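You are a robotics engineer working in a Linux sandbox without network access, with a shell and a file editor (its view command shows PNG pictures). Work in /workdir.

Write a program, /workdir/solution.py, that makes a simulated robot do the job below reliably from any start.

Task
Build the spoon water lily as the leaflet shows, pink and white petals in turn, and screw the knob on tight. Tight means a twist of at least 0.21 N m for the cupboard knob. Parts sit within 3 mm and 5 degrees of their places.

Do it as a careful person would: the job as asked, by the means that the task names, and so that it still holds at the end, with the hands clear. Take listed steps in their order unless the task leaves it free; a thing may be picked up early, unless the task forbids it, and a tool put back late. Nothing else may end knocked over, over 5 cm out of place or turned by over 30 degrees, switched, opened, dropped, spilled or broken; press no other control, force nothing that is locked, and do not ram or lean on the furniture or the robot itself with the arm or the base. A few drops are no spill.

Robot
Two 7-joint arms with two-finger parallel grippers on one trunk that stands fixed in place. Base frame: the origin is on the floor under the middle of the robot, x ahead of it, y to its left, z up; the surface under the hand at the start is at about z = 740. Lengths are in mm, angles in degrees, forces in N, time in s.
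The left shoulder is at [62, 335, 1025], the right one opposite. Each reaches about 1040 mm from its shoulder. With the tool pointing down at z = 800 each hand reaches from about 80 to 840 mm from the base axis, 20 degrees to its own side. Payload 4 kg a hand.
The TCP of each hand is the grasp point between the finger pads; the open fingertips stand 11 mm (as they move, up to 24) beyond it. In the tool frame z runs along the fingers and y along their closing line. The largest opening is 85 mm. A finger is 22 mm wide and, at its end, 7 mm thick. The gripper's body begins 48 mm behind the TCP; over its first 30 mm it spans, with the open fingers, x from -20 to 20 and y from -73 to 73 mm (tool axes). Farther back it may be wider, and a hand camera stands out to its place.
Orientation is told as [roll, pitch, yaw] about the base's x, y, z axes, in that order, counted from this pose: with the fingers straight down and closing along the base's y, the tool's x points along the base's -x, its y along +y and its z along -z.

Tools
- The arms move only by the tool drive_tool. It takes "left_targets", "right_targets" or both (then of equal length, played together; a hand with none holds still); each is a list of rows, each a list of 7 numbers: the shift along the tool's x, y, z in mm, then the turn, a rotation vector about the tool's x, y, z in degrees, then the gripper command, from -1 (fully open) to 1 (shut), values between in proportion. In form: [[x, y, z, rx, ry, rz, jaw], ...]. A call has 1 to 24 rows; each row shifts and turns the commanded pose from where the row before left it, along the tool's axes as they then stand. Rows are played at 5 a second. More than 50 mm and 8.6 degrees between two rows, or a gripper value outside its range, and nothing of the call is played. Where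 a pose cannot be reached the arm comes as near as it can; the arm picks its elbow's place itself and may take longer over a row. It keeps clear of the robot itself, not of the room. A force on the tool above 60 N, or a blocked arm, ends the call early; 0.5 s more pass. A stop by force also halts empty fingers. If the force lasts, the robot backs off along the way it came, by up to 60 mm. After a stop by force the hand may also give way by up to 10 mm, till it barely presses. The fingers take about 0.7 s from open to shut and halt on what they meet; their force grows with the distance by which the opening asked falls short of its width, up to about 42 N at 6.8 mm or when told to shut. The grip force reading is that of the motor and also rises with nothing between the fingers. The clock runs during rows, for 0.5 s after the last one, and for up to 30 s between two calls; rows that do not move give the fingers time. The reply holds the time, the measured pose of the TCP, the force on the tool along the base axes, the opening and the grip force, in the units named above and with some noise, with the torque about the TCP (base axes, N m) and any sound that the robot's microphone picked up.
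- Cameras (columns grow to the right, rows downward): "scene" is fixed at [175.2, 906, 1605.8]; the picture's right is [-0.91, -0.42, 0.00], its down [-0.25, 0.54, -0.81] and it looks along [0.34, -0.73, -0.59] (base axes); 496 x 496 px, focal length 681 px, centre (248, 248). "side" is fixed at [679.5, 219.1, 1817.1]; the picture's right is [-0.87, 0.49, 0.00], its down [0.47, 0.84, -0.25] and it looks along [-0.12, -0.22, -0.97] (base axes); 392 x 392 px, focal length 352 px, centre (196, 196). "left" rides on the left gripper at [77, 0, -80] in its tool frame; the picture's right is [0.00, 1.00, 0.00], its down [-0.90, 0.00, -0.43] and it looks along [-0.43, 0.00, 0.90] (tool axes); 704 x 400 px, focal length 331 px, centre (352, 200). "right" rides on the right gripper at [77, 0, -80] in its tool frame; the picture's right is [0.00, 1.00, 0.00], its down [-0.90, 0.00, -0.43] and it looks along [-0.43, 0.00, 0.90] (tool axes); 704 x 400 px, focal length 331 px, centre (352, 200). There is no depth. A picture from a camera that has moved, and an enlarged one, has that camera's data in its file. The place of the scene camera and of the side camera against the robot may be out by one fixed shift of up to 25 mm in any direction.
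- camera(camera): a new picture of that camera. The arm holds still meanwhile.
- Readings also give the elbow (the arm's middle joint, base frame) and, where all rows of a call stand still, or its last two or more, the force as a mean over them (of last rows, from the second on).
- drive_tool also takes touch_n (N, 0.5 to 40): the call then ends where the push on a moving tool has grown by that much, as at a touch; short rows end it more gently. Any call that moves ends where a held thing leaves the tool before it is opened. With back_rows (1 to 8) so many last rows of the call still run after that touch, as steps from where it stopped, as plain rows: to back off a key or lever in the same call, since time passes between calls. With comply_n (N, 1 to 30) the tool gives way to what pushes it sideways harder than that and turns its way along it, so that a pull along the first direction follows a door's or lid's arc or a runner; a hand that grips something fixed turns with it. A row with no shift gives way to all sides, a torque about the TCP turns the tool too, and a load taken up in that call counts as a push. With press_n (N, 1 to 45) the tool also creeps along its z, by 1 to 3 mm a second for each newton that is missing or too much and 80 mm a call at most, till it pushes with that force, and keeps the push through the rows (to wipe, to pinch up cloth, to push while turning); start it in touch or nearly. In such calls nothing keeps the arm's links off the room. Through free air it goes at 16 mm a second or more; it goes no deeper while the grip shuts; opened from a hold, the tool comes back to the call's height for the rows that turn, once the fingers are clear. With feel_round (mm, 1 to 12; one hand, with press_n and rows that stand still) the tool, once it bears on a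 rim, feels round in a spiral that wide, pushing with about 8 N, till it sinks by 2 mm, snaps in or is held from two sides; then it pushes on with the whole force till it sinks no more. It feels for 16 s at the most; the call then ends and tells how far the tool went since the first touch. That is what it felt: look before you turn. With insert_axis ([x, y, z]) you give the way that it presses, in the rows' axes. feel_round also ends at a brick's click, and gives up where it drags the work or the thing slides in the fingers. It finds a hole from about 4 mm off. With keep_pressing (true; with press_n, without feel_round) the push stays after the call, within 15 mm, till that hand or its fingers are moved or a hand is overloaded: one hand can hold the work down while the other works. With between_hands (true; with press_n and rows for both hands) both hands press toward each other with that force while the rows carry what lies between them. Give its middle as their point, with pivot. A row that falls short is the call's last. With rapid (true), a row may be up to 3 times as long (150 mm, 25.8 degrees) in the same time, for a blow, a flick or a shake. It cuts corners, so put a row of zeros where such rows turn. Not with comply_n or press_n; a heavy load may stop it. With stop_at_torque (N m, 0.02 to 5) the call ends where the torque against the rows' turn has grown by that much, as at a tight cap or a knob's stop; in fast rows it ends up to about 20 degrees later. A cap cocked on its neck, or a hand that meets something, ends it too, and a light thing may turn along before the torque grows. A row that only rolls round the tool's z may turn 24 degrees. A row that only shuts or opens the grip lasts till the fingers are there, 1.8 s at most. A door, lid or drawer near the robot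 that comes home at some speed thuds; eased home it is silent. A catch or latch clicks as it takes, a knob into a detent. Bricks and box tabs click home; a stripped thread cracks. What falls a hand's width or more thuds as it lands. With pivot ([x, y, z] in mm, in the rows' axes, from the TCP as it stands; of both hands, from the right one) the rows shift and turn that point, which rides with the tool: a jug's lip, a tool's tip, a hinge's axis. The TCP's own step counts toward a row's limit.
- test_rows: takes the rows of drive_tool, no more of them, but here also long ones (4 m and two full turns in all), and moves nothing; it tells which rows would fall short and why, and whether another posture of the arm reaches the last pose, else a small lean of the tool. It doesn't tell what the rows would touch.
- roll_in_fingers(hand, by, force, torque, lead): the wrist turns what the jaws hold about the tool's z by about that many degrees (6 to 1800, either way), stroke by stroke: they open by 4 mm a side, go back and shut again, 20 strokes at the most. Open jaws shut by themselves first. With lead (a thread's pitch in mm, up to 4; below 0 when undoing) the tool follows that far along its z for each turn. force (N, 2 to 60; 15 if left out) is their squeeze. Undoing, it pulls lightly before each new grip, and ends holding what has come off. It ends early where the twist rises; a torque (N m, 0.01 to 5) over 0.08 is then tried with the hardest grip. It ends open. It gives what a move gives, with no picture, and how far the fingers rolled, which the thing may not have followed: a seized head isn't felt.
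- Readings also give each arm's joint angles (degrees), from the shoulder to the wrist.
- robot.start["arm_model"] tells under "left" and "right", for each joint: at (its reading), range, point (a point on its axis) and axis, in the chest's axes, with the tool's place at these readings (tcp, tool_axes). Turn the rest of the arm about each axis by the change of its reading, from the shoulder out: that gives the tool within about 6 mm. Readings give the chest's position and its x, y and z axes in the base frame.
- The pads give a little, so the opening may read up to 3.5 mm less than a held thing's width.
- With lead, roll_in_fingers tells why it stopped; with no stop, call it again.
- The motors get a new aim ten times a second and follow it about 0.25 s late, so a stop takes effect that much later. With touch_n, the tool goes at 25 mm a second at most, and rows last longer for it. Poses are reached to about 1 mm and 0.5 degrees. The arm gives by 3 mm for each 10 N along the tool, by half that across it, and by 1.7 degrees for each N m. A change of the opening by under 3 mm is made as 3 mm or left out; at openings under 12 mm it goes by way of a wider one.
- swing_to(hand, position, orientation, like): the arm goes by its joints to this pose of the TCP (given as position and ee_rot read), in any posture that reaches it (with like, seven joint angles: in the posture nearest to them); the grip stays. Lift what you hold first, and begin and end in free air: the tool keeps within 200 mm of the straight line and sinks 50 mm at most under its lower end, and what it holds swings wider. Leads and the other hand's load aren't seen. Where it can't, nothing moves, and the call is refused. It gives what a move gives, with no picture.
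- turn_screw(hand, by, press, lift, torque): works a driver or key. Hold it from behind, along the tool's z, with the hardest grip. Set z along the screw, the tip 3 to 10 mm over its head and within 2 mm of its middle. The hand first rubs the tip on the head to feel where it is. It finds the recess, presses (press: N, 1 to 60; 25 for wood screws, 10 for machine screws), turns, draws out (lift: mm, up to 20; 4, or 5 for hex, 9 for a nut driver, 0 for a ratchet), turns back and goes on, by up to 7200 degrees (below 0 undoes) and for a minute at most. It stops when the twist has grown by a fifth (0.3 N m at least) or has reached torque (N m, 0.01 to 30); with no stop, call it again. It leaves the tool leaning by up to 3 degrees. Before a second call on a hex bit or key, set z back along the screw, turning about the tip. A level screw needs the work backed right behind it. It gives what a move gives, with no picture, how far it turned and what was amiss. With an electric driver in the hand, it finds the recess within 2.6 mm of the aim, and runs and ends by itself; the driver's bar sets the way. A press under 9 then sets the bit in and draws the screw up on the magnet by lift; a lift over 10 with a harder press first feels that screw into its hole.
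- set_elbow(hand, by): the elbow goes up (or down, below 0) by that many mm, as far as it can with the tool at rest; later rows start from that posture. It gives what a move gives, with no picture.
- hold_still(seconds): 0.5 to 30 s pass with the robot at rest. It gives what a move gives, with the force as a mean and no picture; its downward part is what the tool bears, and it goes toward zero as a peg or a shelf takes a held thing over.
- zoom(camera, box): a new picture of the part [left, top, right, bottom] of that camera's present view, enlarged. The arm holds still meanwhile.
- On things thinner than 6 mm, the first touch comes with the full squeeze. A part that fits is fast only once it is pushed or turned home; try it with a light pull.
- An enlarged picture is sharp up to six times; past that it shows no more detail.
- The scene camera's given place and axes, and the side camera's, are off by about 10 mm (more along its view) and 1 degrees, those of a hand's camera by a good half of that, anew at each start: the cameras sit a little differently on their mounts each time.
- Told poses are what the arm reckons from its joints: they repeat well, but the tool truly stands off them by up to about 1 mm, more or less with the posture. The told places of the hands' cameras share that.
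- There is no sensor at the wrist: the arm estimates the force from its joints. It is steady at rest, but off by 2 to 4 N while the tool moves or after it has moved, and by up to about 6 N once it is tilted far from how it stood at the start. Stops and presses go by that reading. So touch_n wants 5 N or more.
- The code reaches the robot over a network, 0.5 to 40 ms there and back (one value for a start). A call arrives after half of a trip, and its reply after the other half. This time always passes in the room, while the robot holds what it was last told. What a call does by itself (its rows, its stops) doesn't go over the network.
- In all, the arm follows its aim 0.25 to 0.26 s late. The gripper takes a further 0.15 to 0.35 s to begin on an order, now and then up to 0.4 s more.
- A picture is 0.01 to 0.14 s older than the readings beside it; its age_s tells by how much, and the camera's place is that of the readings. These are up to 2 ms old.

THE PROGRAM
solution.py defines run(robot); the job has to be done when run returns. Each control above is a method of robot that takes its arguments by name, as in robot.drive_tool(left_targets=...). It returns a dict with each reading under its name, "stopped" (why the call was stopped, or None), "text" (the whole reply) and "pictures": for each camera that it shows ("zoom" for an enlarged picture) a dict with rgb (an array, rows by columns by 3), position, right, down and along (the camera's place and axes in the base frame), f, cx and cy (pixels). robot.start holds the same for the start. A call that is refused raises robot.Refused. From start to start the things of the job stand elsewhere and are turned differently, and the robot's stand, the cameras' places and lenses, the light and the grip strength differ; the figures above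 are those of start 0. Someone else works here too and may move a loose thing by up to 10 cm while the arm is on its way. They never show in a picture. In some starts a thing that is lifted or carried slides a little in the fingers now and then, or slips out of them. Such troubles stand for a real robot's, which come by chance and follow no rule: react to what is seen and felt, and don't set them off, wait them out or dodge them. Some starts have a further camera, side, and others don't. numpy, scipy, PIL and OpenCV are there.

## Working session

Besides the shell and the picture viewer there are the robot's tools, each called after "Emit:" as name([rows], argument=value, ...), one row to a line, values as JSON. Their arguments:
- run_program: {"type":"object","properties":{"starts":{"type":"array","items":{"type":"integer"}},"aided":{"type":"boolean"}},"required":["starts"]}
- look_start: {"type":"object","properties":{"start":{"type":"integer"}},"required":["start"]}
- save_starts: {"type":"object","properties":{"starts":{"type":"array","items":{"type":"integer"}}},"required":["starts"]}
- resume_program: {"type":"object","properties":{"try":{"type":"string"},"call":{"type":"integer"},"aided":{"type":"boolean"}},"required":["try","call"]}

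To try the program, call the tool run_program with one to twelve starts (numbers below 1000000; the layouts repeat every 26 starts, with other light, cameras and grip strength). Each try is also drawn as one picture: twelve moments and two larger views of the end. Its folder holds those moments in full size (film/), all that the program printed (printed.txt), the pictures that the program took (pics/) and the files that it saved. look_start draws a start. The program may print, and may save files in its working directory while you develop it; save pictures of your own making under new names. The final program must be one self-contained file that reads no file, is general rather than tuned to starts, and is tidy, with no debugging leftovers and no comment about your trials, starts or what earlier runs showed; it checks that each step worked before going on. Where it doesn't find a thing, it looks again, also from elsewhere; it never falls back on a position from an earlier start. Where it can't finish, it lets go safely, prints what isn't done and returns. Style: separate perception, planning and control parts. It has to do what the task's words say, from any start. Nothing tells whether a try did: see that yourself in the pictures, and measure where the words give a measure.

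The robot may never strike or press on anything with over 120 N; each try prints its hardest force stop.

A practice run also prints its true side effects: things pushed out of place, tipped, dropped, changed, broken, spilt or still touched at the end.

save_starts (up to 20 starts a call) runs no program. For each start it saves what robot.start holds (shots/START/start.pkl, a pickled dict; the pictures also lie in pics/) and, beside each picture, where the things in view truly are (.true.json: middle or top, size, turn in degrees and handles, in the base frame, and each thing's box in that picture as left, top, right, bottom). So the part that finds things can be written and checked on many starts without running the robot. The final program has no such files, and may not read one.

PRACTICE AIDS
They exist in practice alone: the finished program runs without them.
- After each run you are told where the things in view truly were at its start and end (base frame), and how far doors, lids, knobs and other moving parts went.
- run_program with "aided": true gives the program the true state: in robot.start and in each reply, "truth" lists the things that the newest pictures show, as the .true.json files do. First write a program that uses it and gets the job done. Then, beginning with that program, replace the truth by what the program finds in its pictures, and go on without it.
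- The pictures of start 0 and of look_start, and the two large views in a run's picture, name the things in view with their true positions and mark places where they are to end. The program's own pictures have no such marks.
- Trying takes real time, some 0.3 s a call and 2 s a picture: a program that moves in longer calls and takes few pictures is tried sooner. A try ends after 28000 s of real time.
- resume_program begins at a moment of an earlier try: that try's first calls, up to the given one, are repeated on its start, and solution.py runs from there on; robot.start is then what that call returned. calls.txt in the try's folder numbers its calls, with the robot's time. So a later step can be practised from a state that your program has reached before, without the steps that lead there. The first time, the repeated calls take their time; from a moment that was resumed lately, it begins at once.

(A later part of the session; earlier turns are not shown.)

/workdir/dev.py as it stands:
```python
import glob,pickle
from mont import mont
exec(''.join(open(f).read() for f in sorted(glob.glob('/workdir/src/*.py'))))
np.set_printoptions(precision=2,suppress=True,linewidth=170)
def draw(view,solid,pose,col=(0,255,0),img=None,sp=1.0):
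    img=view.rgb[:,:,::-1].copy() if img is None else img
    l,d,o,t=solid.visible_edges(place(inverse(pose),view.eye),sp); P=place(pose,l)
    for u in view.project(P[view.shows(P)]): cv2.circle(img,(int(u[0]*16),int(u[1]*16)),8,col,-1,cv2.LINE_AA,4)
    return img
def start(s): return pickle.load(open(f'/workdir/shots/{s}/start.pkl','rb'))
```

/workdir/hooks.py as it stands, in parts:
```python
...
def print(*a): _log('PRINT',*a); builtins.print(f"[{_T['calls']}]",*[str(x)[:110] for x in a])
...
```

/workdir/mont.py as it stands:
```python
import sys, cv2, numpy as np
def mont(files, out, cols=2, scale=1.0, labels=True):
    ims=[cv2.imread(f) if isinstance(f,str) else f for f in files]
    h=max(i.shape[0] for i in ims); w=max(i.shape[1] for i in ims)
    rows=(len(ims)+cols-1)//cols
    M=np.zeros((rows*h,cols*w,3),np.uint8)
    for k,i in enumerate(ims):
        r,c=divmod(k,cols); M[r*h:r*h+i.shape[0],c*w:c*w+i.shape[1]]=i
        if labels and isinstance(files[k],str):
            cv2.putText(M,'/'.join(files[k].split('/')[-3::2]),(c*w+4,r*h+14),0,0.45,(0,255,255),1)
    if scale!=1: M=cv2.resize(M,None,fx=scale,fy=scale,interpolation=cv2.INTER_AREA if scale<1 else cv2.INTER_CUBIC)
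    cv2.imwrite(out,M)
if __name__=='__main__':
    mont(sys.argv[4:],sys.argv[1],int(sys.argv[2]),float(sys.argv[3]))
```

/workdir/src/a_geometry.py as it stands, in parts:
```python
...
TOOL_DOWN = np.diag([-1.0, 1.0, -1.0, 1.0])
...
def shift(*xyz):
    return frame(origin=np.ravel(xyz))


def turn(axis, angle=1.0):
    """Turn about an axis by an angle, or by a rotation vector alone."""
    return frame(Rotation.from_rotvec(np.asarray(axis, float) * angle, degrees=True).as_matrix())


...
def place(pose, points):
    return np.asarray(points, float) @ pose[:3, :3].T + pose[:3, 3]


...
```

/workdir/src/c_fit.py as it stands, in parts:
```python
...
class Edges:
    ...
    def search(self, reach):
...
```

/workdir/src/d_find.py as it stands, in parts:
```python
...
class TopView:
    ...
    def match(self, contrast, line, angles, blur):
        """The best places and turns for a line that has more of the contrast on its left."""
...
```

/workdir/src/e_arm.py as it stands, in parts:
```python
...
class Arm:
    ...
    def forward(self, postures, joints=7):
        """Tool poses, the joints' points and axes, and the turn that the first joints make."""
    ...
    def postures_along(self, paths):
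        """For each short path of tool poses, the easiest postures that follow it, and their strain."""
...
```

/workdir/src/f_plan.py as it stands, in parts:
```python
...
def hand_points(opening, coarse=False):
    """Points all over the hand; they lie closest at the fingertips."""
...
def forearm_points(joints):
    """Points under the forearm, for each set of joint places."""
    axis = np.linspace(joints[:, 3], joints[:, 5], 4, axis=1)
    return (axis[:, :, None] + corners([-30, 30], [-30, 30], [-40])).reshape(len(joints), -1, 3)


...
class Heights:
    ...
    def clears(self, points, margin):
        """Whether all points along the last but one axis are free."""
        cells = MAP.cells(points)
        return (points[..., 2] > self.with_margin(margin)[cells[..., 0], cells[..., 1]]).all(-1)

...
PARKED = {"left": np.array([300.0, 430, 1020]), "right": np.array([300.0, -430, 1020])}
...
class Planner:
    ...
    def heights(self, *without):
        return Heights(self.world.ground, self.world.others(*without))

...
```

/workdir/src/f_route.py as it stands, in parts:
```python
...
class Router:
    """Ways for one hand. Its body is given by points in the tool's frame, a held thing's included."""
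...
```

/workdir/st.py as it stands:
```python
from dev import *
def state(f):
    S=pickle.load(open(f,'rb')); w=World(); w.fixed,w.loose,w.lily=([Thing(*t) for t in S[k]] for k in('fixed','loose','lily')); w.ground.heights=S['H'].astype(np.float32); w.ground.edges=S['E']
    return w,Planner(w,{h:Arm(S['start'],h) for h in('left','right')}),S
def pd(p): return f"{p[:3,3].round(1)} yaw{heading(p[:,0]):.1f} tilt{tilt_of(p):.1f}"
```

```bash
cd /workdir; python lg.py -b runs/033_start9 runs/033_start11 | cut -c1-260
```

```text
== runs/033_start9
     107 156s survey missing [] cpu49
107 l tin (563,-291) t0 p-28 l33 sN c0.1 in[-0.7,-0.0,-3.0] ok.59[-0.5,-0.4,-1.4|0.1]
192 l white (412,11) t19 p5 l24 CLEAR w10 sN c0.1
     227 387s set_down [409.6 129.6 741.4] yaw45.0 tilt25.0 
     244 399s review +white spoon [409.7 129.7 741.2] yaw45.0 tilt23.1 s0.83
244 r teaspoon (588,-44) t27 p-10 l17 CLEAR w8 sN c0.3 ch.81[-1.1,-1.5,0.5|-6.7,2.2,-1.7]
     276 455s set_down [307.7 80.5 740.2] yaw0.0 tilt25.0 
     293 468s review +teaspoon [306.9 78.9 741.3] yaw-3.5 tilt30.0 s0.82
293 r teaspoon (643,-86) t27 p5 l32 CLEAR w8 sN c0.1
     324 527s set_down [ 713.7 -112.7 740.2] yaw135.0 tilt25.0 
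     340 539s review +teaspoon [ 714.5 -111.9 740.3] yaw134.7 tilt27.5 s0.83
340 r pink (543,212) t4 p5 l7 s0 c0.5
     350 555s PRINT Trying again: there is less room round the pink spoon than it seemed.
351 r pink (584,104) t22 p-0 l22 s2 c0.7
     357 566s review ~pink spoon d=[-1.09 0.28 -0.4 ] r=[2.6 2.5 1.8] in[0.1,0.1,-0.5] ok.80[0.9,0.2,-0.9|0.6]
397 l pink (544,210) t2 p5 l3 s4 c0.7 ch.71[15.0,0.1,-8.7|0.6,-27.4,-0.3] ch.70[1.8,0.3,-2.6|-0.0,-2.8,-0.3] in[0.2,-0.3,-1.8] ok.43[0.1,-0.4,-1.4|1.9]
484 l pink (391,343) t22 p5 l27 s0 c0.4 ch.75[-1.8,0.2,0.4|0.4,1.3,-0.4] T in[-0.7,-0.8,0.9] ok.80[-0.9,-1.0,1.5|2.8]
661 l white (651,134) t23 p-22 l0 DRAG w0 sN c4.4
     679 call drive_tool {'touch_n': 6} stopped: stopped in row 10 (left hand): touch {'stopped in row 10 (left hand)': "the force on the tool changed by as much as was asked; the commanded pose now lies on the row's line, as far along as the t
     681 1009s drag pull [ 21.05 -50.81 0. ] 
     698 1023s review +white spoon [648.3 121.2 740.6] yaw55.8 tilt24.2 s0.83
740 r small (539,-537) t0 p-0 l0 sN c0.3 ch.79[-0.1,-0.1,0.5|-0.2,0.2,4.8] in[0.1,0.3,-1.0] ok.83[-0.1,0.2,-0.2|0.1]
875 r teaspoon (872,-346) t30 p-0 l30 s0 c0.5
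     899 call drive_tool {} stopped: stopped in row 4 (right hand): the held thing left the tool {'heard': 'thud', 'stopped in row 4 (right hand)': 'the held thing left the tool; the commanded pose is now the measured one'} [846.8, -350.2, 909.
     899 1282s PRINT Trying again: a move was stopped: stopped in row 4 (right hand): the held thing left the tool; the commanded pose is now the measured one.
     917 1295s review -teaspoon [ 953.7 -304.3 740.7] yaw-148.6 tilt29.2; +teaspoon [ 917.3 -279.1 761.8] yaw-79.5 tilt156.5 s0.84
     917 1295s look_over [ 826. -356. 750.] ['teaspoon'] 
     933 1308s review +teaspoon [1001.4 -292. 740.4] yaw-149.7 tilt28.0 s0.77
976 r teaspoon (847,-403) t27 p5 l32 s3 c2.4 cl.80[0.6,-3.7,1.2|-3.1,1.4,1.1]
     989 1389s PRINT Trying again: there is less room round the teaspoon than it seemed.
990 r teaspoon (844,-403) t28 p-0 l32 RELAY w8 s2 c2.0
     993 1398s PRINT Trying again: the arm finds no way there.
994 r teaspoon (844,-403) t28 p-10 l23 RELAY w8 s2 c2.2
     996 1403s PRINT Trying again: the arm finds no way there.
997 r teaspoon (844,-403) t28 p-21 l17 RELAY w8 s2 c2.4 ch.76[0.4,2.0,-0.7|3.3,-0.7,-3.3]
     1034 1462s set_down [427.7 150.5 740.2] yaw0.0 tilt25.0 
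     1053 1478s review +teaspoon [427.3 150.1 741.2] yaw0.6 tilt28.3 s0.81
     1097 1531s LOSE teaspoon [ 917.3 -279.1 761.8] yaw-79.5 tilt156.5 opening 14.0
     1097 1531s PRINT Trying again: the teaspoon can't be taken as it seems to lie.
     1118 1555s review +teaspoon [ 924.1 -295.1 743.3] yaw-78.7 tilt5.9 s0.76
1118 r teaspoon (924,-295) t6 p12 l37 RELAY w8 s5 c3.5 close_in!.64
     1125 1570s PRINT Trying again: the teaspoon lies otherwise than it seemed.
1126 r teaspoon (929,-281) t17 p11 l39 RELAY w8 s5 c3.5
     1132 1579s review ~teaspoon d=[ 2.23 3.68 -0.5 ] r=[ 1.9 0.2 -8.7] close_in!.50
     1136 1587s PRINT Trying again: the teaspoon lies otherwise than it seemed.
     1137 1589s LOSE teaspoon [1001.4 -292. 740.4] yaw-149.7 tilt28.0 opening 16.0
     1137 1589s PRINT Trying again: the teaspoon can't be taken as it seems to lie.
     1161 1612s review -teaspoon [ 925.7 -293.4 740.3] yaw-96.3 tilt7.8; +teaspoon [ 918. -277.4 763.1] yaw-62.1 tilt50.1 s0.81; +teaspoon [ 997.8 -293.9 740.3] yaw-148.0 tilt19.4 s0.79
1161 r teaspoon (918,-277) t50 p-44 l31 RELAY w8 s2 c5.8
     1164 1622s review ~teaspoon d=[-1.45 1.55 -0.02] r=[ 1.5 0.6 -5.5] close_in!.80
     1168 1629s PRINT Trying again: the teaspoon lies otherwise than it seemed.
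1169 r teaspoon (997,-293) t19 p25 l44 RELAY w28 s5 c6.8
     1172 1636s PRINT Trying again: the arm finds no way there.
1173 r teaspoon (997,-293) t19 p25 l44 RELAY w28 s5 c6.8
     1175 1642s PRINT Trying again: the arm finds no way there.
1176 r teaspoon (997,-293) t19 p25 l44 RELAY w28 s5 c7.8
     1178 1647s PRINT Trying again: the arm finds no way there.
1179 r teaspoon (997,-293) t19 p25 l44 RELAY w28 s5 c7.8
     1181 1653s PRINT Trying again: the arm finds no way there.
1182 r teaspoon (997,-293) t19 p25 l44 RELAY w28 s5 c8.8
     1184 1658s PRINT Trying again: the arm finds no way there.
1185 r teaspoon (997,-293) t19 p25 l44 RELAY w28 s5 c8.8
     1187 1663s PRINT Trying again: the arm finds no way there.
1188 r teaspoon (997,-293) t19 p25 l44 RELAY w28 s5 c9.8
     1190 1668s PRINT Trying again: the arm finds no way there.
1191 r teaspoon (997,-293) t19 p25 l44 RELAY w28 s5 c9.8
     1193 1673s PRINT Trying again: the arm finds no way there.
1194 r teaspoon (997,-293) t19 p25 l44 RELAY w28 s5 c10.8
     1196 1678s PRINT Trying again: the arm finds no way there.
     1197 1680s PRINT Stopped: a step keeps failing. Not built in: teaspoon, disc, knob.
     1201 1688s END cpu 144
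== runs/033_start11
     110 160s survey missing [] cpu51
110 l stand (748,124) t0 p-9 l10 sN c1.0
     129 call drive_tool {} stopped: stopped in row 3 (left hand): the arm was blocked {'stops so far': 1, 'stopped in row 3 (left hand)': 'the arm was blocked; the commanded pose is now the measured one'} [739.7, 126.4, 834.2] [-2.5, -1.2, -4.
     129 223s PRINT Trying again: a move was stopped: stopped in row 3 (left hand): the arm was blocked; the commanded pose is now the measured one.
     131 call drive_tool {} stopped: stopped in row 5 (left hand): the arm was blocked {'stops so far': 2, 'stopped in row 5 (left hand)': 'the arm was blocked; the commanded pose is now the measured one'} [699.4, 138.3, 844.0] [-2.5, -0.6, -13
     131 226s PRINT Trying again: a move was stopped: stopped in row 5 (left hand): the arm was blocked; the commanded pose is now the measured one.
     133 call drive_tool {} stopped: stopped in row 5 (left hand): the arm was blocked {'stops so far': 3, 'stopped in row 5 (left hand)': 'the arm was blocked; the commanded pose is now the measured one'} [661.8, 151.3, 874.6] [-1.2, -0.9, -14
     133 230s PRINT Trying again: a move was stopped: stopped in row 5 (left hand): the arm was blocked; the commanded pose is now the measured one. ch.79[4.4,2.9,-0.4|2.3,-3.4,-0.0]
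     145 251s set_down [370.5 50.5 740. ] yaw0.0 tilt0.0 
     163 265s review -pink spoon [650.6 184.8 740.5] yaw-88.0 tilt23.3; +stand [370.4 50.8 740.7] yaw0.3 tilt0.0 s0.85; +pink spoon [607.1 190.1 740.7] yaw-74.3 tilt24.9 s0.80; ~pink spoon d=
163 l tin (601,-129) t0 p28 l33 sN c0.1
     166 275s review -teaspoon [ 370.4 -114.3 740.2] yaw22.7 tilt15.2; +teaspoon [ 366.2 -116. 740.2] yaw23.0 tilt27.3 s0.82 ch.63[-0.1,0.8,2.2|-1.4,1.6,-0.4] in[0.2,0.7,-1.4] ok.56[-0.4,0.4,-1.3|0.1]
251 l teaspoon (366,-116) t27 p5 l32 CLEAR w8 sN c0.1
     286 445s set_down [ 427.3 -172.7 740.2] yaw45.0 tilt25.0 
     303 457s review +teaspoon [ 426.8 -172.6 740.9] yaw41.6 tilt28.7 s0.82; ~long rack d=[-2.42 1.75 1.32] r=[ 0. 0. -1.5]
482 l pink (607,190) t25 p5 l30 s7 c0.4
     488 727s review ~pink spoon d=[-4.35 4.24 1.41] r=[-0.3 0.6 -0.9] in[-0.5,0.1,-1.2] ok.81[0.5,-0.0,-1.4|0.5]
526 l white (571,14) t20 p-0 l20 s6 c0.7
     542 call drive_tool {} stopped: stopped in row 3 (left hand): the held thing left the tool {'stops so far': 3, 'stopped in row 3 (left hand)': 'the held thing left the tool; the commanded pose is now the measured one'} [557.6, 33.1, 812.0]
     542 793s PRINT Trying again: a move was stopped: stopped in row 3 (left hand): the held thing left the tool; the commanded pose is now the measured one.
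     560 806s review +white spoon [578.3 8.4 740.2] yaw125.4 tilt22.8 s0.84
560 r pink (574,158) t23 p5 l28 s3 c0.7
     562 818s PRINT Trying again: the arm finds no way there.
563 r pink (574,158) t23 p5 l28 s3 c0.4
     563 820s PRINT Trying again: the arm finds no way there.
564 r white (578,8) t23 p5 l28 s6 c0.4
     564 822s PRINT Trying again: the arm finds no way there.
565 r white (578,8) t23 p5 l28 s6 c0.4
     565 825s PRINT Trying again: the arm finds no way there.
566 r pink (574,158) t23 p20 l42 s3 c0.9
     566 827s PRINT Trying again: the arm finds no way there.
567 r pink (574,158) t23 p20 l42 s3 c0.9
     567 830s PRINT Trying again: the arm finds no way there.
710 r small (851,-400) t0 p-17 l20 sN c0.8
     713 1017s PRINT Trying again: the arm finds no way there.
714 r small (851,-400) t0 p-10 l20 sN c0.5
     714 1019s PRINT Trying again: the arm finds no way there.
715 r small (851,-400) t0 p-17 l20 sN c0.5
     715 1021s PRINT Trying again: the arm finds no way there.
716 r small (851,-400) t0 p0 l30 sN c0.8
     716 1024s PRINT Trying again: the arm finds no way there.
717 r small (851,-400) t0 p0 l30 sN c0.8
     717 1026s PRINT Trying again: the arm finds no way there.
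718 r small (851,-400) t0 p-16 l30 sN c0.8
     718 1028s PRINT Trying again: the arm finds no way there.
719 r small (851,-400) t0 p-17 l20 sN c1.5
     719 1031s PRINT Trying again: the arm finds no way there.
720 r small (851,-400) t0 p-10 l20 sN c1.5
     720 1033s PRINT Trying again: the arm finds no way there.
721 r small (851,-400) t0 p-17 l20 sN c1.5
     721 1035s PRINT Trying again: the arm finds no way there.
722 r small (851,-400) t0 p0 l30 sN c1.8
     722 1038s PRINT Trying again: the arm finds no way there.
723 r small (851,-400) t0 p0 l30 sN c1.8
     723 1040s PRINT Trying again: the arm finds no way there.
724 r small (851,-400) t0 p-16 l30 sN c1.8
     724 1042s PRINT Trying again: the arm finds no way there.
725 r small (851,-400) t0 p-17 l20 sN c2.5
     725 1045s PRINT Trying again: the arm finds no way there.
726 r small (851,-400) t0 p-10 l20 sN c2.5
     726 1047s PRINT Trying again: the arm finds no way there.
     727 1049s PRINT Stopped: a step keeps failing. Not built in: small hub, teaspoon, disc, knob.
     727 1049s END cpu 113
```

View /workdir/runs/033_start17/film.png

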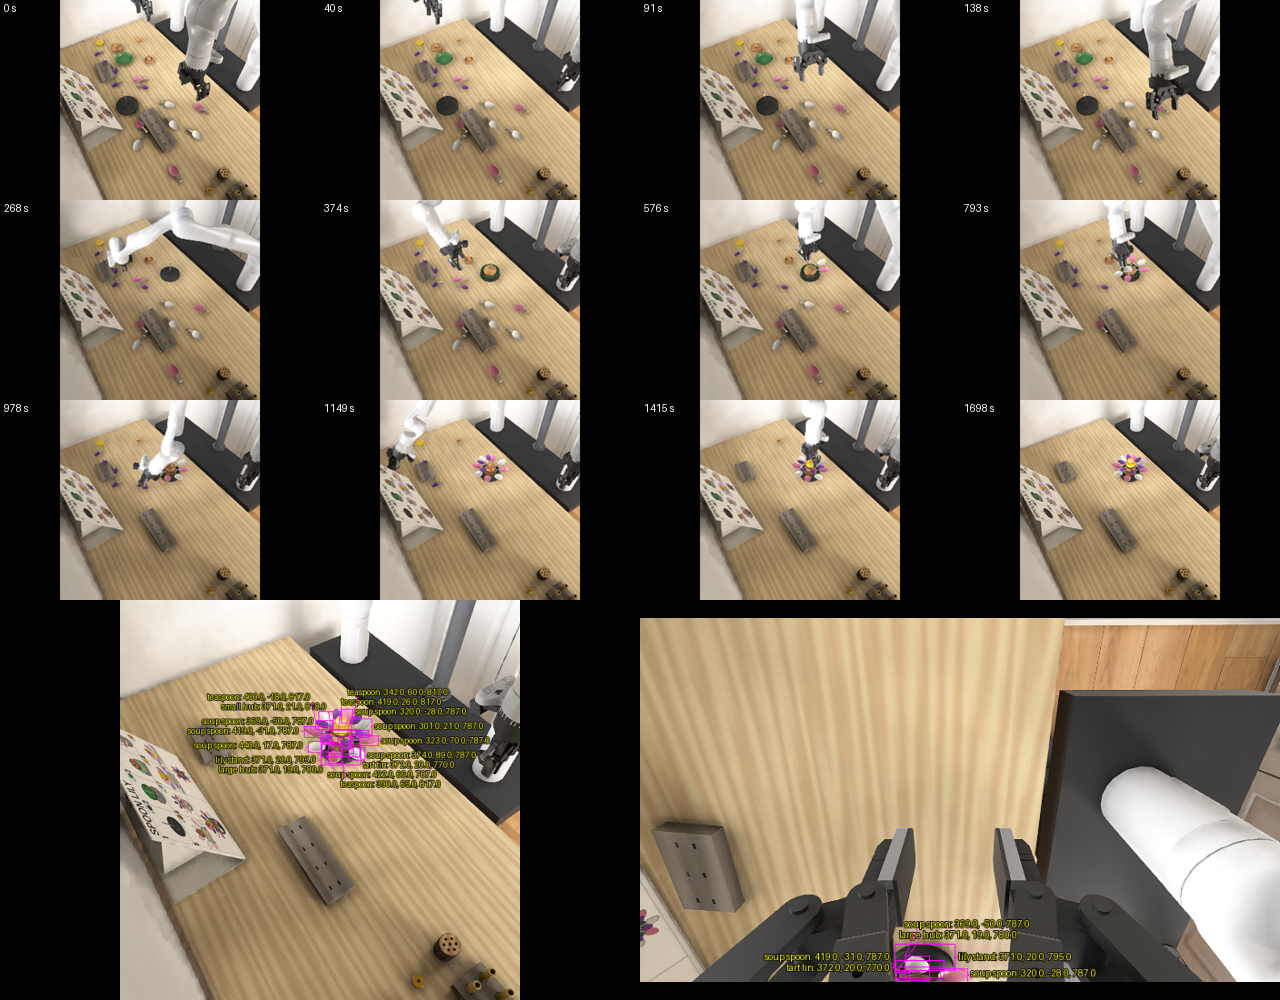

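```bash
cd /workdir; python lg.py -b runs/033_start4 runs/033_start17 runs/033_start21 runs/033_start1 | cut -c1-230 | grep -v "set_down\|^     [0-9]* [0-9]*s review +[a-z ]*\[[^;]*$"; ls runs/033_start9 | grep -v "^fit_\|^state"; tail -3 runs/033_start11/calls.txt | cut -c1-400
```

```text
== runs/033_start4
     109 159s survey missing [] cpu49
109 l tin (446,-315) t0 p21 l33 sN c0.1
     117 206s LOSE tin [ 446.5 -315.3 741.2] yaw15.6 tilt0.0 opening 12.5 close_in!.10
     117 206s PRINT Trying again: the tin is no longer where it was.
     137 224s review +tin [ 420.9 -222.5 740. ] yaw33.9 tilt0.0 s0.76; ~white spoon d=[ 2.76 1.1 -1.57] r=[-0.3 0.5 -0. ]
137 r tin (420,-222) t0 p-21 l33 sN c0.1 ch.66[-0.7,0.0,1.8|1.4,-2.0,0.8] ch.57[-0.4,0.4,-0.8|0.2,0.7,0.3] in[-0.6,1.6,-2.2] ok.61[-0.0,1.1,-1.6|0.5]
225 l teaspoon (541,-105) t28 p5 l33 CLEAR w8 sN c0.1
     277 434s review +teaspoon [357.1 79.4 740.2] yaw-0.4 tilt28.4 s0.80; ~white spoon d=[-0.69 0.17 -2.31] r=[ 3. -0.9 0.1]
277 r pink (570,96) t23 p5 l28 CLEAR w10 sN c0.1
324 l teaspoon (699,-11) t30 p-40 l16 CLEAR w8 sN c2.0
     328 508s review ~teaspoon d=[-1.95 -1.54 3.23] r=[0.4 3.6 1.2]
377 l teaspoon (708,-43) t30 p5 l34 CLEAR w8 sN c0.2
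     383 596s review ~short rack d=[ 2.76 2.74 -0.58] r=[ 0. 0. -0.1] cl.79[1.5,2.0,-0.1|-12.8,-0.7,-7.4]
     427 648s review +teaspoon [306.8 8.8 740.3] yaw-0.6 tilt28.5 s0.80; ~pink spoon d=[-0.38 -2.68 -0.01] r=[-3.3 -0.3 -1.1]
427 r knob (613,-126) t0 p-0 l0 CLEAR w31 sN c0.0
702 l white (647,299) t6 p-0 l6 s0 c1.1 ch.74[1.3,0.2,-1.5|2.3,-1.9,0.4] in[0.1,0.2,-1.3] ok.77[-1.0,0.2,0.5|2.5]
748 l white (725,308) t21 p-20 l1 RELAY w10 s2 c0.9
835 l white (761,285) t22 p-25 l3 RELAY w10 s4 c1.0 cl.84[1.4,1.3,-2.4|0.1,-1.1,0.1]
1106 r teaspoon (642,-133) t27 p-0 l27 s4 c0.5 cl.75[-3.9,-0.3,4.6|-0.1,2.3,0.6] ch.68[2.1,-0.1,-2.0|0.3,-3.1,-0.2] me.79[0.8,1.7,0.2|-0.1,0.0,0.1] T in[-0.1,-0.2,-0.3] ok.77[-0.7,0.4,0.9|2.3]
1199 r teaspoon (577,-303) t166 p-140 l53 RELAY w8 s5 c4.9 cl.75[2.0,0.4,-2.9|-1.0,-2.9,-0.9] ch.80[-0.8,-0.4,1.8|0.6,2.1,1.1]
     1248 1744s review +teaspoon [320.8 40.2 741.1] yaw-0.0 tilt28.3 s0.82; ~short rack d=[-2.63 -3.09 1.41] r=[0. 0. 0.1]
1341 r knob (450,-109) t0 p-0 l0 sN c0.0 T in[1.1,-0.4,-0.3]
     1400 2133s tighten 0.301 d=[ 0.12 -0.27 0.3 ] r=[-0.3 -0.2 21.4]  ok.64[0.0,-0.1,0.2|2.5]
     1405 2137s PRINT The lily is built, and its knob is tightened with about 0.30 N m.
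     1407 2142s END cpu 138
== runs/033_start17
     104 144s survey missing [] cpu51
104 l stand (695,74) t0 p-0 l0 sN c0.1
     123 call drive_tool {} stopped: stopped in row 3 (left hand): the arm was blocked {'stops so far': 1, 'stopped in row 3 (left hand)': 'the arm was blocked; the commanded pose is now the measured one'} [687.2, 77.9, 835.4] [-0
     123 207s PRINT Trying again: a move was stopped: stopped in row 3 (left hand): the arm was blocked; the commanded pose is now the measured one.
     125 call drive_tool {} stopped: stopped in row 5 (left hand): the arm was blocked {'stops so far': 2, 'stopped in row 5 (left hand)': 'the arm was blocked; the commanded pose is now the measured one'} [646.9, 94.4, 847.7] [0.
     125 210s PRINT Trying again: a move was stopped: stopped in row 5 (left hand): the arm was blocked; the commanded pose is now the measured one. ch.81[0.2,-0.3,-2.8|-0.1,-0.1,-0.1]
155 l tin (539,-249) t0 p11 l33 sN c0.1 ch.59[-0.0,0.5,0.8|0.1,0.6,-0.3] ch.55[0.5,-0.3,-0.3|-0.0,-0.8,0.4] in[-0.5,1.1,-1.9] ok.55[0.5,0.2,-1.0|0.3]
283 r white (549,160) t22 p-0 l22 s0 c0.5
     296 449s PRINT Trying again: there is less room round the white spoon than it seemed.
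525 l white (709,276) t22 p-15 l7 s2 c2.1
     531 769s review ~pink spoon d=[-0.98 -1.12 -0.66] r=[-5.2 -2.2 -0.6] T in[-0.4,-0.5,-1.0] ok.81[0.9,-0.7,-1.9|1.2]
565 l pink (693,274) t21 p-21 l0 DRAG w0 sN c4.6
     584 call drive_tool {'touch_n': 6} stopped: stopped in row 10 (left hand): touch {'stops so far': 2, 'stopped in row 10 (left hand)': "the force on the tool changed by as much as was asked; the commanded pose now lies on the 
     586 841s drag pull [38.89 38.89 0. ] 
     603 854s review +pink spoon [730.5 311.5 740.2] yaw-84.0 tilt21.4 s0.84; ~teaspoon d=[-0.25 0.21 0.58] r=[ 3. 3.4 -1.2]
904 r teaspoon (638,-90) t28 p-20 l8 RELAY w8 s4 c1.1
995 r disc (602,-485) t0 p-0 l0 sN c0.3 ch.80[0.3,-0.1,0.9|-1.1,-3.3,-0.9] in[-0.2,-0.4,-2.5] ok.81[0.4,-1.0,-1.4|2.5]
1044 r knob (367,-357) t0 p-0 l0 sN c0.7 ch.58[-0.4,0.5,0.7|0.6,3.8,-1.3] T in[0.6,0.7,0.3]
     1113 1688s tighten 0.317 d=[0.23 0.98 0.06] r=[ 0.2 0. 43.7]  ok.37[1.2,-1.2,0.5|2.9]
     1118 1692s PRINT The lily is built, and its knob is tightened with about 0.32 N m.
     1120 1698s END cpu 111
== runs/033_start21
  cal tilt3.7 False d=[0. 0. 0.] r=[0. 0. 0.] miss (4, (0.37)) 
     130 193s survey missing [] cpu50
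130 l tin (479,-285) t0 p11 l33 sN c0.1 ch.65[-0.0,1.0,1.6|-1.9,0.5,-0.2] in[0.1,-1.0,-1.8] ok.65[0.1,-0.9,-1.2|0.5]
168 r large (527,-472) t0 p-0 l0 sN c0.3 ch.84[0.7,-0.2,-0.1|-0.1,-0.1,-7.6] in[0.1,-0.2,-0.4] ok.83[-0.1,-0.2,0.4|0.4]
210 r teaspoon (694,-174) t27 p5 l32 CLEAR w8 sN c0.1
     264 395s review +teaspoon [430.8 -62.6 740.2] yaw89.9 tilt26.8 s0.84; ~white spoon d=[-1.96 0.78 -0.57] r=[-0.5 2.1 0.5]; ~pink spoon d=[0.18 0.84 0.17] r=[1.9 3. 0.1]
264 r white (601,8) t24 p5 l28 CLEAR w10 sN c0.1
316 l pink (604,-143) t24 p5 l29 CLEAR w10 sN c0.1
364 r teaspoon (700,-206) t29 p-28 l0 DRAG w0 sN c5.7
     380 call drive_tool {'touch_n': 6} stopped: stopped in row 9 (right hand): touch {'stopped in row 9 (right hand)': "the force on the tool changed by as much as was asked; the commanded pose now lies on the row's line, as far 
     382 570s drag pull [ 0. 30. 0.] 
398 r teaspoon (697,-202) t28 p-15 l15 CLEAR w8 sN c1.0 ch.81[-0.3,-0.8,0.2|-3.4,1.0,-0.3]
     442 638s review +teaspoon [ 456.2 -220.4 740.3] yaw-0.4 tilt28.2 s0.82; ~long rack d=[0.29 4.37 0.35] r=[ 0. 0. -0.2]
805 r small (627,-484) t0 p-0 l0 sN c0.3 ch.84[1.3,-0.8,-0.3|0.2,-0.1,8.3] T in[0.5,-0.9,-0.6] ok.82[0.2,-0.9,0.3|0.2]
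899 r teaspoon (597,-430) t28 p5 l33 s0 c0.4 ch.65[-6.1,2.0,7.0|2.0,3.8,-1.1] T ch.65[3.0,-1.4,-3.1|-0.7,1.8,2.2] T in[-0.3,0.5,0.3] ok.78[-1.0,0.8,1.3|3.0]
1095 r teaspoon (604,-248) t167 p165 l2 RELAY w8 s3 c5.4
1139 l teaspoon (408,-2) t167 p-135 l58 RELAY w8 s3 c4.6
     1151 1549s LOSE teaspoon [408.7 -2. 760.6] yaw46.0 tilt167.3 opening 16.0 close_in!.47
     1151 1549s PRINT Trying again: the teaspoon is no longer where it was.
1169 l teaspoon (408,-1) t167 p-145 l48 RELAY w8 s3 c4.9 ch.63[1.8,1.1,1.0|-0.2,2.4,-0.7]
1299 r knob (420,-130) t0 p-0 l0 sN c0.0 ch.58[0.2,0.7,-1.0|-1.1,-1.2,-1.4] in[0.1,0.3,-0.1]
     1363 2021s tighten 0.350 d=[0.4 0.16 0.29] r=[ 0.2 0.2 28.3]  ok.62[0.2,-0.2,1.3|1.2]
     1368 2026s PRINT The lily is built, and its knob is tightened with about 0.35 N m.
     1370 2030s END cpu 129
== runs/033_start1
  cal tilt7.1 False d=[0. 0. 0.] r=[0. 0. 0.] miss (6, (0.9)) 
     137 204s survey missing [] cpu53
137 l tin (543,-218) t0 p0 l33 sN c0.1 in[1.1,-0.7,-1.8] ok.58[0.6,-0.6,-1.0|0.1]
178 l large (380,-158) t0 p-9 l10 sN c0.3
     186 300s review -white spoon [413. 109.4 740.5] yaw-50.0 tilt14.0; +white spoon [415. 113.6 740.3] yaw-50.6 tilt22.6 s0.81 ch.84[-0.4,0.1,-0.1|0.0,0.1,-6.8] in[-0.1,-0.5,-0.5] ok.82[0.4,-0.5,0.3|0.5]
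223 l pink (738,22) t25 p5 l30 CLEAR w10 sN c0.1
     274 409s review +pink spoon [317.7 -19.9 740.2] yaw0.1 tilt23.7 s0.83; ~pink spoon d=[ 0.24 -0.18 -1.26] r=[-0.5 1.9 -1.1]
274 l white (551,-36) t23 p-15 l8 CLEAR w38 sN c2.5
322 r teaspoon (641,-136) t28 p5 l33 CLEAR w8 sN c0.1
375 l knob (557,-15) t0 p-0 l0 CLEAR w31 sN c0.0
     420 633s review +knob [541.9 60.9 740.5] yaw-0.4 tilt0.0 s0.82; ~teaspoon d=[-1.4 -1.07 -0.63] r=[-3.4 2.6 -2.7]
649 r pink (675,197) t15 p5 l20 s5 c0.8
     654 938s review ~pink spoon d=[-0.53 -0.15 -0.48] r=[ 0.1 -3.4 0.4] ch.74[-1.9,-0.1,2.1|-0.1,2.3,0.1] in[-0.9,-0.0,0.0] ok.79[-1.3,0.1,0.6|2.9]
737 l white (686,268) t23 p5 l28 s2 c1.2
     742 1042s review ~teaspoon d=[ 1.03 -0.27 -1.57] r=[-1. -4.3 -0.5]; ~disc d=[-2.75 -2.49 0. ] r=[ 0. 0. -0.6] in[0.3,-0.1,-0.5] ok.83[0.3,-0.2,0.2|1.6]
775 r small (556,-383) t0 p-0 l0 sN c0.3
     782 1094s review ~teaspoon d=[-0.26 0.27 -0.08] r=[ 0.6 2.4 -2.4] ch.84[0.5,-0.4,0.1|-0.0,-0.3,7.6] in[-0.3,0.1,-0.4] ok.82[-0.1,-0.2,1.2|0.1]
997 r teaspoon (600,-453) t28 p10 l38 s1 c0.7
     1004 1399s review ~disc d=[3.49 2.79 0. ] r=[ 0. 0. -0.2] in[0.2,-0.6,-1.7] ok.82[0.7,-0.8,-0.5|1.4]
1049 r teaspoon (626,-336) t5 p-0 l5 RELAY w8 s5 c1.4
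1179 r knob (541,60) t0 p-0 l0 sN c0.0 in[0.2,0.4,-0.4]
     1249 1890s tighten 0.265 d=[-0.34 -0. 0.81] r=[ 0.5 -0.3 51. ]  ok.65[-0.0,0.3,0.7|1.8]
     1254 1895s PRINT The lily is built, and its knob is tightened with about 0.27 N m.
     1256 1900s END cpu 121
calls.txt
film
film.png
fit
log.txt
pics
printed.txt
solution.py
725 1044.6 s hold_still
726 1046.9 s hold_still
727 1049.2 s hold_still
```

```bash
cd /workdir; grep -n "^\[\(39[7-9]\|4[0-4][0-9]\) " runs/033_start9/log.txt | cut -c1-220; ls runs/033_start9/fit_04[0-8]*; python mont.py v/m.jpg 3 0.66 runs/033_start9/fit_04[0-3]*
```

```text
59:[397 616s]    confirm d=[ 0.92  0.16 -0.94] r=[ 0.1 -0.6 -0.2] score 0.80 n163 
60:[397 616s] TAKE left pink spoon [544.5 210.1 741.2] yaw-47.0 tilt2.2 pitch5 roll-0 w10 lean3 direct slot 4 cost 0.7
61:[411 646s]    close_in d=[-2.46 -0.71  0.53] r=[0.1 1.1 0.2] score 0.80 n232 
62:[417 653s]    check_hold d=[15.02  0.07 -8.7 ] r=[  0.6 -27.4  -0.3] score 0.71 n24 
63:[417 653s]    take width 10.0  
64:[422 660s]    measure_base d=[-0.53 -0.55  0.51] r=[ 0.   0.  -0.4] score 0.83 n464 
65:[424 662s]    check_hold d=[ 1.81  0.29 -2.6 ] r=[-0.  -2.8 -0.3] score 0.70 n28 
66:[428 667s]    check_hold d=[-0.11  0.13  0.06] r=[ 0.   0.  -0.3] score 0.72 n28 
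67:[430 668s]    measure_base d=[-0.18  0.23 -0.19] r=[0. 0. 0.] score 0.83 n333 
68:[435 675s]    insert slot 4 lean 35 d=[ 0.23 -0.3  -1.78] r=[-0.1  0.4  0. ] F=[-0.9 -0.1  4. ]  
69:[440 680s]    confirm d=[ 0.06 -0.39 -1.45] r=[ 0.1 -1.9 -0.9] score 0.43 n60 
70:[440 680s] TAKE left white spoon [639.6 477.9 740.4] yaw-62.5 tilt21.8 pitch5 roll-0 w10 lean27 direct slot 3 cost 0.4
runs/033_start9/fit_0411_close_in.jpg
runs/033_start9/fit_0417_check_hold.jpg
runs/033_start9/fit_0422_measure_base.jpg
runs/033_start9/fit_0424_check_hold.jpg
runs/033_start9/fit_0428_check_hold.jpg
runs/033_start9/fit_0430_measure_base.jpg
runs/033_start9/fit_0440_confirm.jpg
runs/033_start9/fit_0453_close_in.jpg
runs/033_start9/fit_0463_check_hold.jpg
runs/033_start9/fit_0468_measure_base.jpg
runs/033_start9/fit_0470_check_hold.jpg
runs/033_start9/fit_0474_check_hold.jpg
runs/033_start9/fit_0476_measure_base.jpg
runs/033_start9/fit_0484_confirm.jpg
```

View /workdir/v/m.jpg

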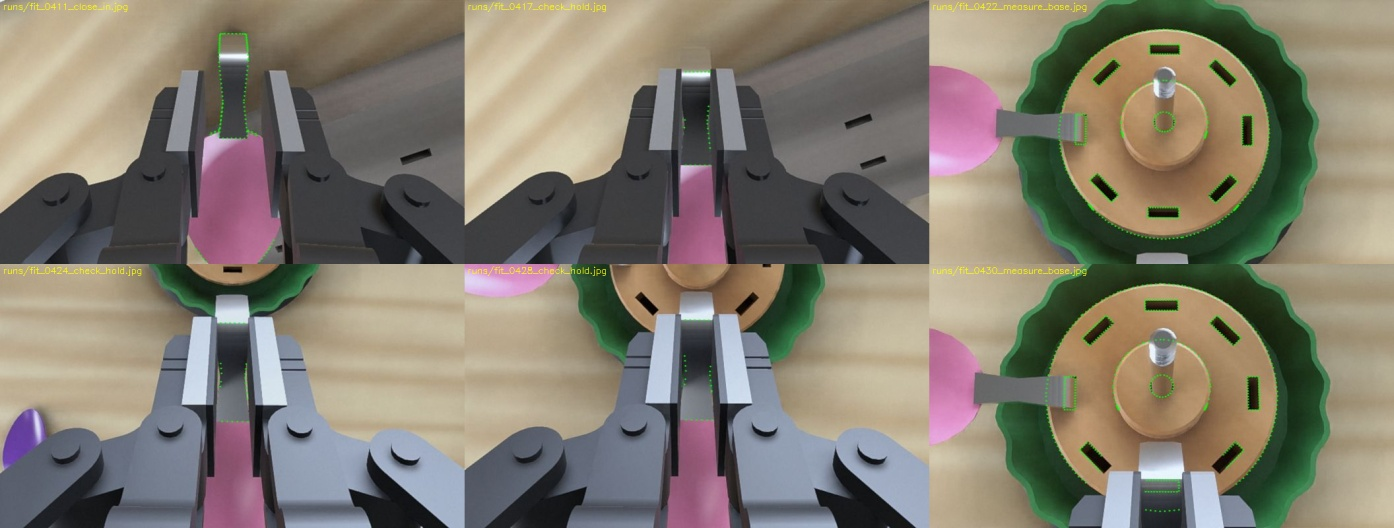

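```bash
cd /workdir; cat > q3.py <<'EOF'
import re,glob,numpy as np
from mont import mont
F=[];sc={}
for d in sorted(glob.glob('runs/03[13]_*')):
    kind=''
    for l in open(d+'/log.txt'):
        m=re.match(r'\[(\d+) (\d+)s\]\s+(\S+)\s*(.*)',l)
        if not m: continue
        n,t,w,r=m.groups()
        if w=='TAKE': kind=r.split()[1]; t0=int(t); g=re.search(r'pitch\S+',r).group(0)
        if w=='take': t0=int(t)
        if w in('check_hold','confirm') and 'd=' in r:
            v=lambda k:np.array([float(x) for x in re.search(k+r'=\[([^\]]*)\]',r).group(1).split()])
            s,c=re.search(r'score (\S+) n(\d+)',r).groups(); sc.setdefault((w,kind),[]).append((float(s),int(c)))
            if w=='check_hold' and (np.linalg.norm(v('d'))>3.2 or abs(v('r')[1])>5): print(d[5:],n,kind,g,v('d'),v('r'),s,c); F.append(f'{d}/fit_{int(n):04d}_check_hold.jpg')
        if 'left the tool' in r and w=='call': print('  DROP',d[5:],n,kind,int(t)-t0,'s after lift',r[:40],re.search(r'\} (\[.*?\])',r.split('stopped:')[1]).group(1))
for k,v in sorted(sc.items()): a=np.array(v); print(k,len(v),np.percentile(a[:,0],[0,5,50]).round(2),np.percentile(a[:,1],[0,5,50]))
mont(F,'v/m.jpg',4,.5)
EOF
python q3.py
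```

```text
  DROP 031_start1 1052 teaspoon 24 s after lift drive_tool {} stopped: stopped in row 1  [644.8, -350.2, 794.1]
  DROP 031_start2 216 large 1 s after lift swing_to {} stopped: stopped (right hand [795.8, -475.1, 1003.4]
031_start2 966 small pitch-0 [-0.12 -0.15 -5.82] [-0.1  0.2 -0.1] 0.82 208
031_start2 1220 teaspoon pitch-0 [-0.47  3.76 -0.27] [10.2  0.4 -0.5] 0.80 134
  DROP 031_start3 167 large 0 s after lift drive_tool {} stopped: stopped in row 4  [480.4, -501.5, 904.0]
  DROP 031_start3 530 pink 30 s after lift drive_tool {} stopped: stopped in row 3  [760.8, 217.7, 811.3]
  DROP 031_start3 532 pink 33 s after lift drive_tool {} stopped: stopped in row 1  [762.3, 217.9, 831.8]
033_start11 140 stand pitch-9 [ 4.41  2.94 -0.43] [ 2.3 -3.4 -0. ] 0.79 126
  DROP 033_start11 542 white 21 s after lift drive_tool {} stopped: stopped in row 3  [557.6, 33.1, 812.0]
033_start21 933 teaspoon pitch5 [-6.12  2.01  7.04] [ 2.   3.8 -1.1] 0.65 43
033_start21 945 teaspoon pitch5 [ 3.   -1.37 -3.13] [-0.7  1.8  2.2] 0.65 33
033_start9 417 pink pitch5 [15.02  0.07 -8.7 ] [  0.6 -27.4  -0.3] 0.71 24
  DROP 033_start9 899 teaspoon 0 s after lift drive_tool {} stopped: stopped in row 4  [846.8, -350.2, 909.7]
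('check_hold', 'disc') 18 [0.66 0.75 0.8 ] [169. 169. 178.]
('check_hold', 'knob') 28 [0.58 0.59 0.7 ] [ 78.   85.  102.5]
('check_hold', 'large') 32 [0.81 0.82 0.84] [320.   320.55 335.  ]
('check_hold', 'pink') 132 [0.67 0.72 0.75] [24.   26.55 36.  ]
('check_hold', 'small') 28 [0.75 0.78 0.83] [195.   197.35 204.5 ]
('check_hold', 'stand') 2 [0.79 0.79 0.8 ] [123.   123.15 124.5 ]
('check_hold', 'teaspoon') 187 [0.63 0.69 0.77] [ 15.  23. 115.]
('check_hold', 'tin') 30 [0.55 0.57 0.63] [297. 298. 322.]
('check_hold', 'white') 134 [0.68 0.71 0.76] [23.  26.  40.5]
('confirm', 'disc') 6 [0.79 0.79 0.82] [124.   125.75 178.5 ]
('confirm', 'knob') 6 [0.36 0.36 0.63] [ 85.   85.5 123. ]
('confirm', 'large') 10 [0.82 0.82 0.83] [344.   345.35 364.5 ]
('confirm', 'pink') 40 [0.43 0.76 0.8 ] [60.  64.9 88.5]
('confirm', 'small') 9 [0.82 0.82 0.82] [292. 294. 325.]
('confirm', 'teaspoon') 49 [0.73 0.74 0.79] [62. 63. 87.]
('confirm', 'tin') 10 [0.55 0.55 0.6 ] [362.  365.6 389.5]
('confirm', 'white') 40 [0.62 0.77 0.8 ] [64.  65.9 82. ]
```

View /workdir/v/m.jpg

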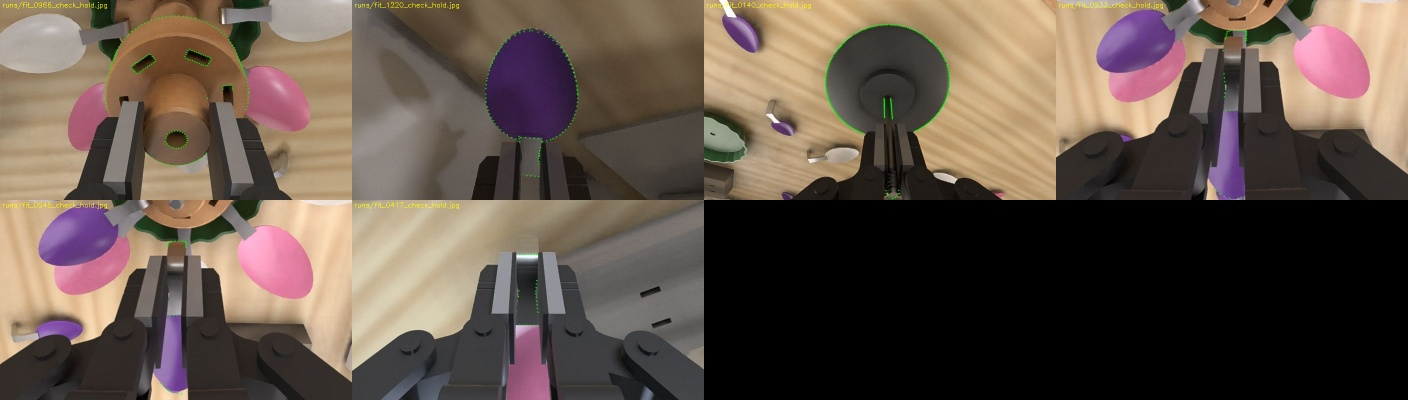

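```bash
cd /workdir; sed -n '556,570p;708,714p' runs/033_start11/calls.txt | tr '\n' ';'; ls runs/033_start11/pics | tail -4; cat > q4.py <<'EOF'
from st import *
import json,re
def lastpose(d,call,hand,S):
    fs=sorted(f for f in glob.glob(d+'/pics/*.json')); return fs
d='runs/033_start11'
fs=sorted(glob.glob(d+'/pics/*.json')); print(len(fs),fs[-3:]); print(open(fs[-1]).read()[:700])
EOF
python q4.py
```

```text
556 806.4 s camera;557 806.5 s zoom;558 806.5 s zoom;559 806.5 s zoom;560 806.6 s zoom;561 815.8 s swing_to;562 818.0 s swing_to;563 819.7 s hold_still;564 822.2 s hold_still;565 824.6 s hold_still;566 827.1 s hold_still;567 829.6 s hold_still;568 832.1 s hold_still;569 834.9 s swing_to;570 837.0 s swing_to;708 1010.2 s drive_tool;709 1011.2 s hold_still;710 1011.2 s zoom;711 1013.0 s drive_tool;712 1015.3 s swing_to;713 1017.3 s swing_to;714 1019.0 s hold_still;748_zoom.json
748_zoom.png
761_zoom.json
761_zoom.png
186 ['runs/033_start11/pics/746_zoom.json', 'runs/033_start11/pics/748_zoom.json', 'runs/033_start11/pics/761_zoom.json']
{"position": [293.7, -25.3, 934.0], "right": [-0.7113, 0.7028, -0.006], "down": [0.6597, 0.6706, 0.3391], "along": [0.2424, 0.2373, -0.9407], "f": 584.1, "cx": 318.9, "cy": 280.8, "age_s": 0.042}
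```

```bash
cd /workdir; cat > q4.py <<'EOF'
from st import *
w,P,S=state('runs/033_start11/state_0710.pkl'); H=P.heights()
print(w.ground.edges.round(2)[np.abs(w.ground.edges[:,2])>0])
top=np.clip(H.top,0,255).astype(np.uint8)[::-1,::-1]; ims=[cv2.applyColorMap(top,cv2.COLORMAP_JET)]
arm=P.arms['right']; R=Router(arm,hand_points(85,True),H)
for yaw in(-90,90,180):
    T=shift(PARKED['right'])@turn(Z,yaw)@TOOL_DOWN; q,s=arm.postures_along([[T]]); print(yaw,q,s,[H.clears(place(T,R.body),m) for m in(H.WIDE,H.ROOMY,H.NONE)], H.clears(forearm_points(arm.forward(np.nan_to_num(q[0]))[1]),H.NONE))
w,P,S=state('runs/033_start9/state_1169.pkl'); H=P.heights()
top=np.clip(H.top,0,255).astype(np.uint8)[::-1,::-1]; ims.append(cv2.applyColorMap(top,cv2.COLORMAP_JET))
mont(ims,'v/m.jpg',1,.5)
EOF
python q4.py
```

```text
[[    1.      -0.01 -1039.05]
 [    0.       1.    -842.5 ]
 [   -1.       0.     222.5 ]
 [   -1.       0.01   226.98]
 [   -0.14     0.99  -690.14]
 [   -0.45     0.89  -544.48]
 [    1.      -0.   -1042.5 ]
 [    1.       0.02 -1047.25]
 [   -1.      -0.06   203.17]
 [   -0.71    -0.71  -201.53]
 [   -0.95    -0.32    60.08]
 [    0.06    -1.    -589.  ]
 [   -0.      -1.    -537.5 ]
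 [   -0.06    -1.    -513.24]
 [   -0.03    -1.    -523.8 ]]
-90 [[[-22.91  -4.4    0.   115.85  -0.    68.54 112.91]]] [0.] [np.True_, np.True_, np.True_] [ True]
90 [[[-22.89  -4.46   0.   115.9   -0.01  68.56 -67.11]]] [0.] [np.False_, np.False_, np.False_] [ True]
180 [[[-22.94  -4.43   0.   115.88   0.    68.55  22.94]]] [0.] [np.False_, np.True_, np.True_] [ True]
```

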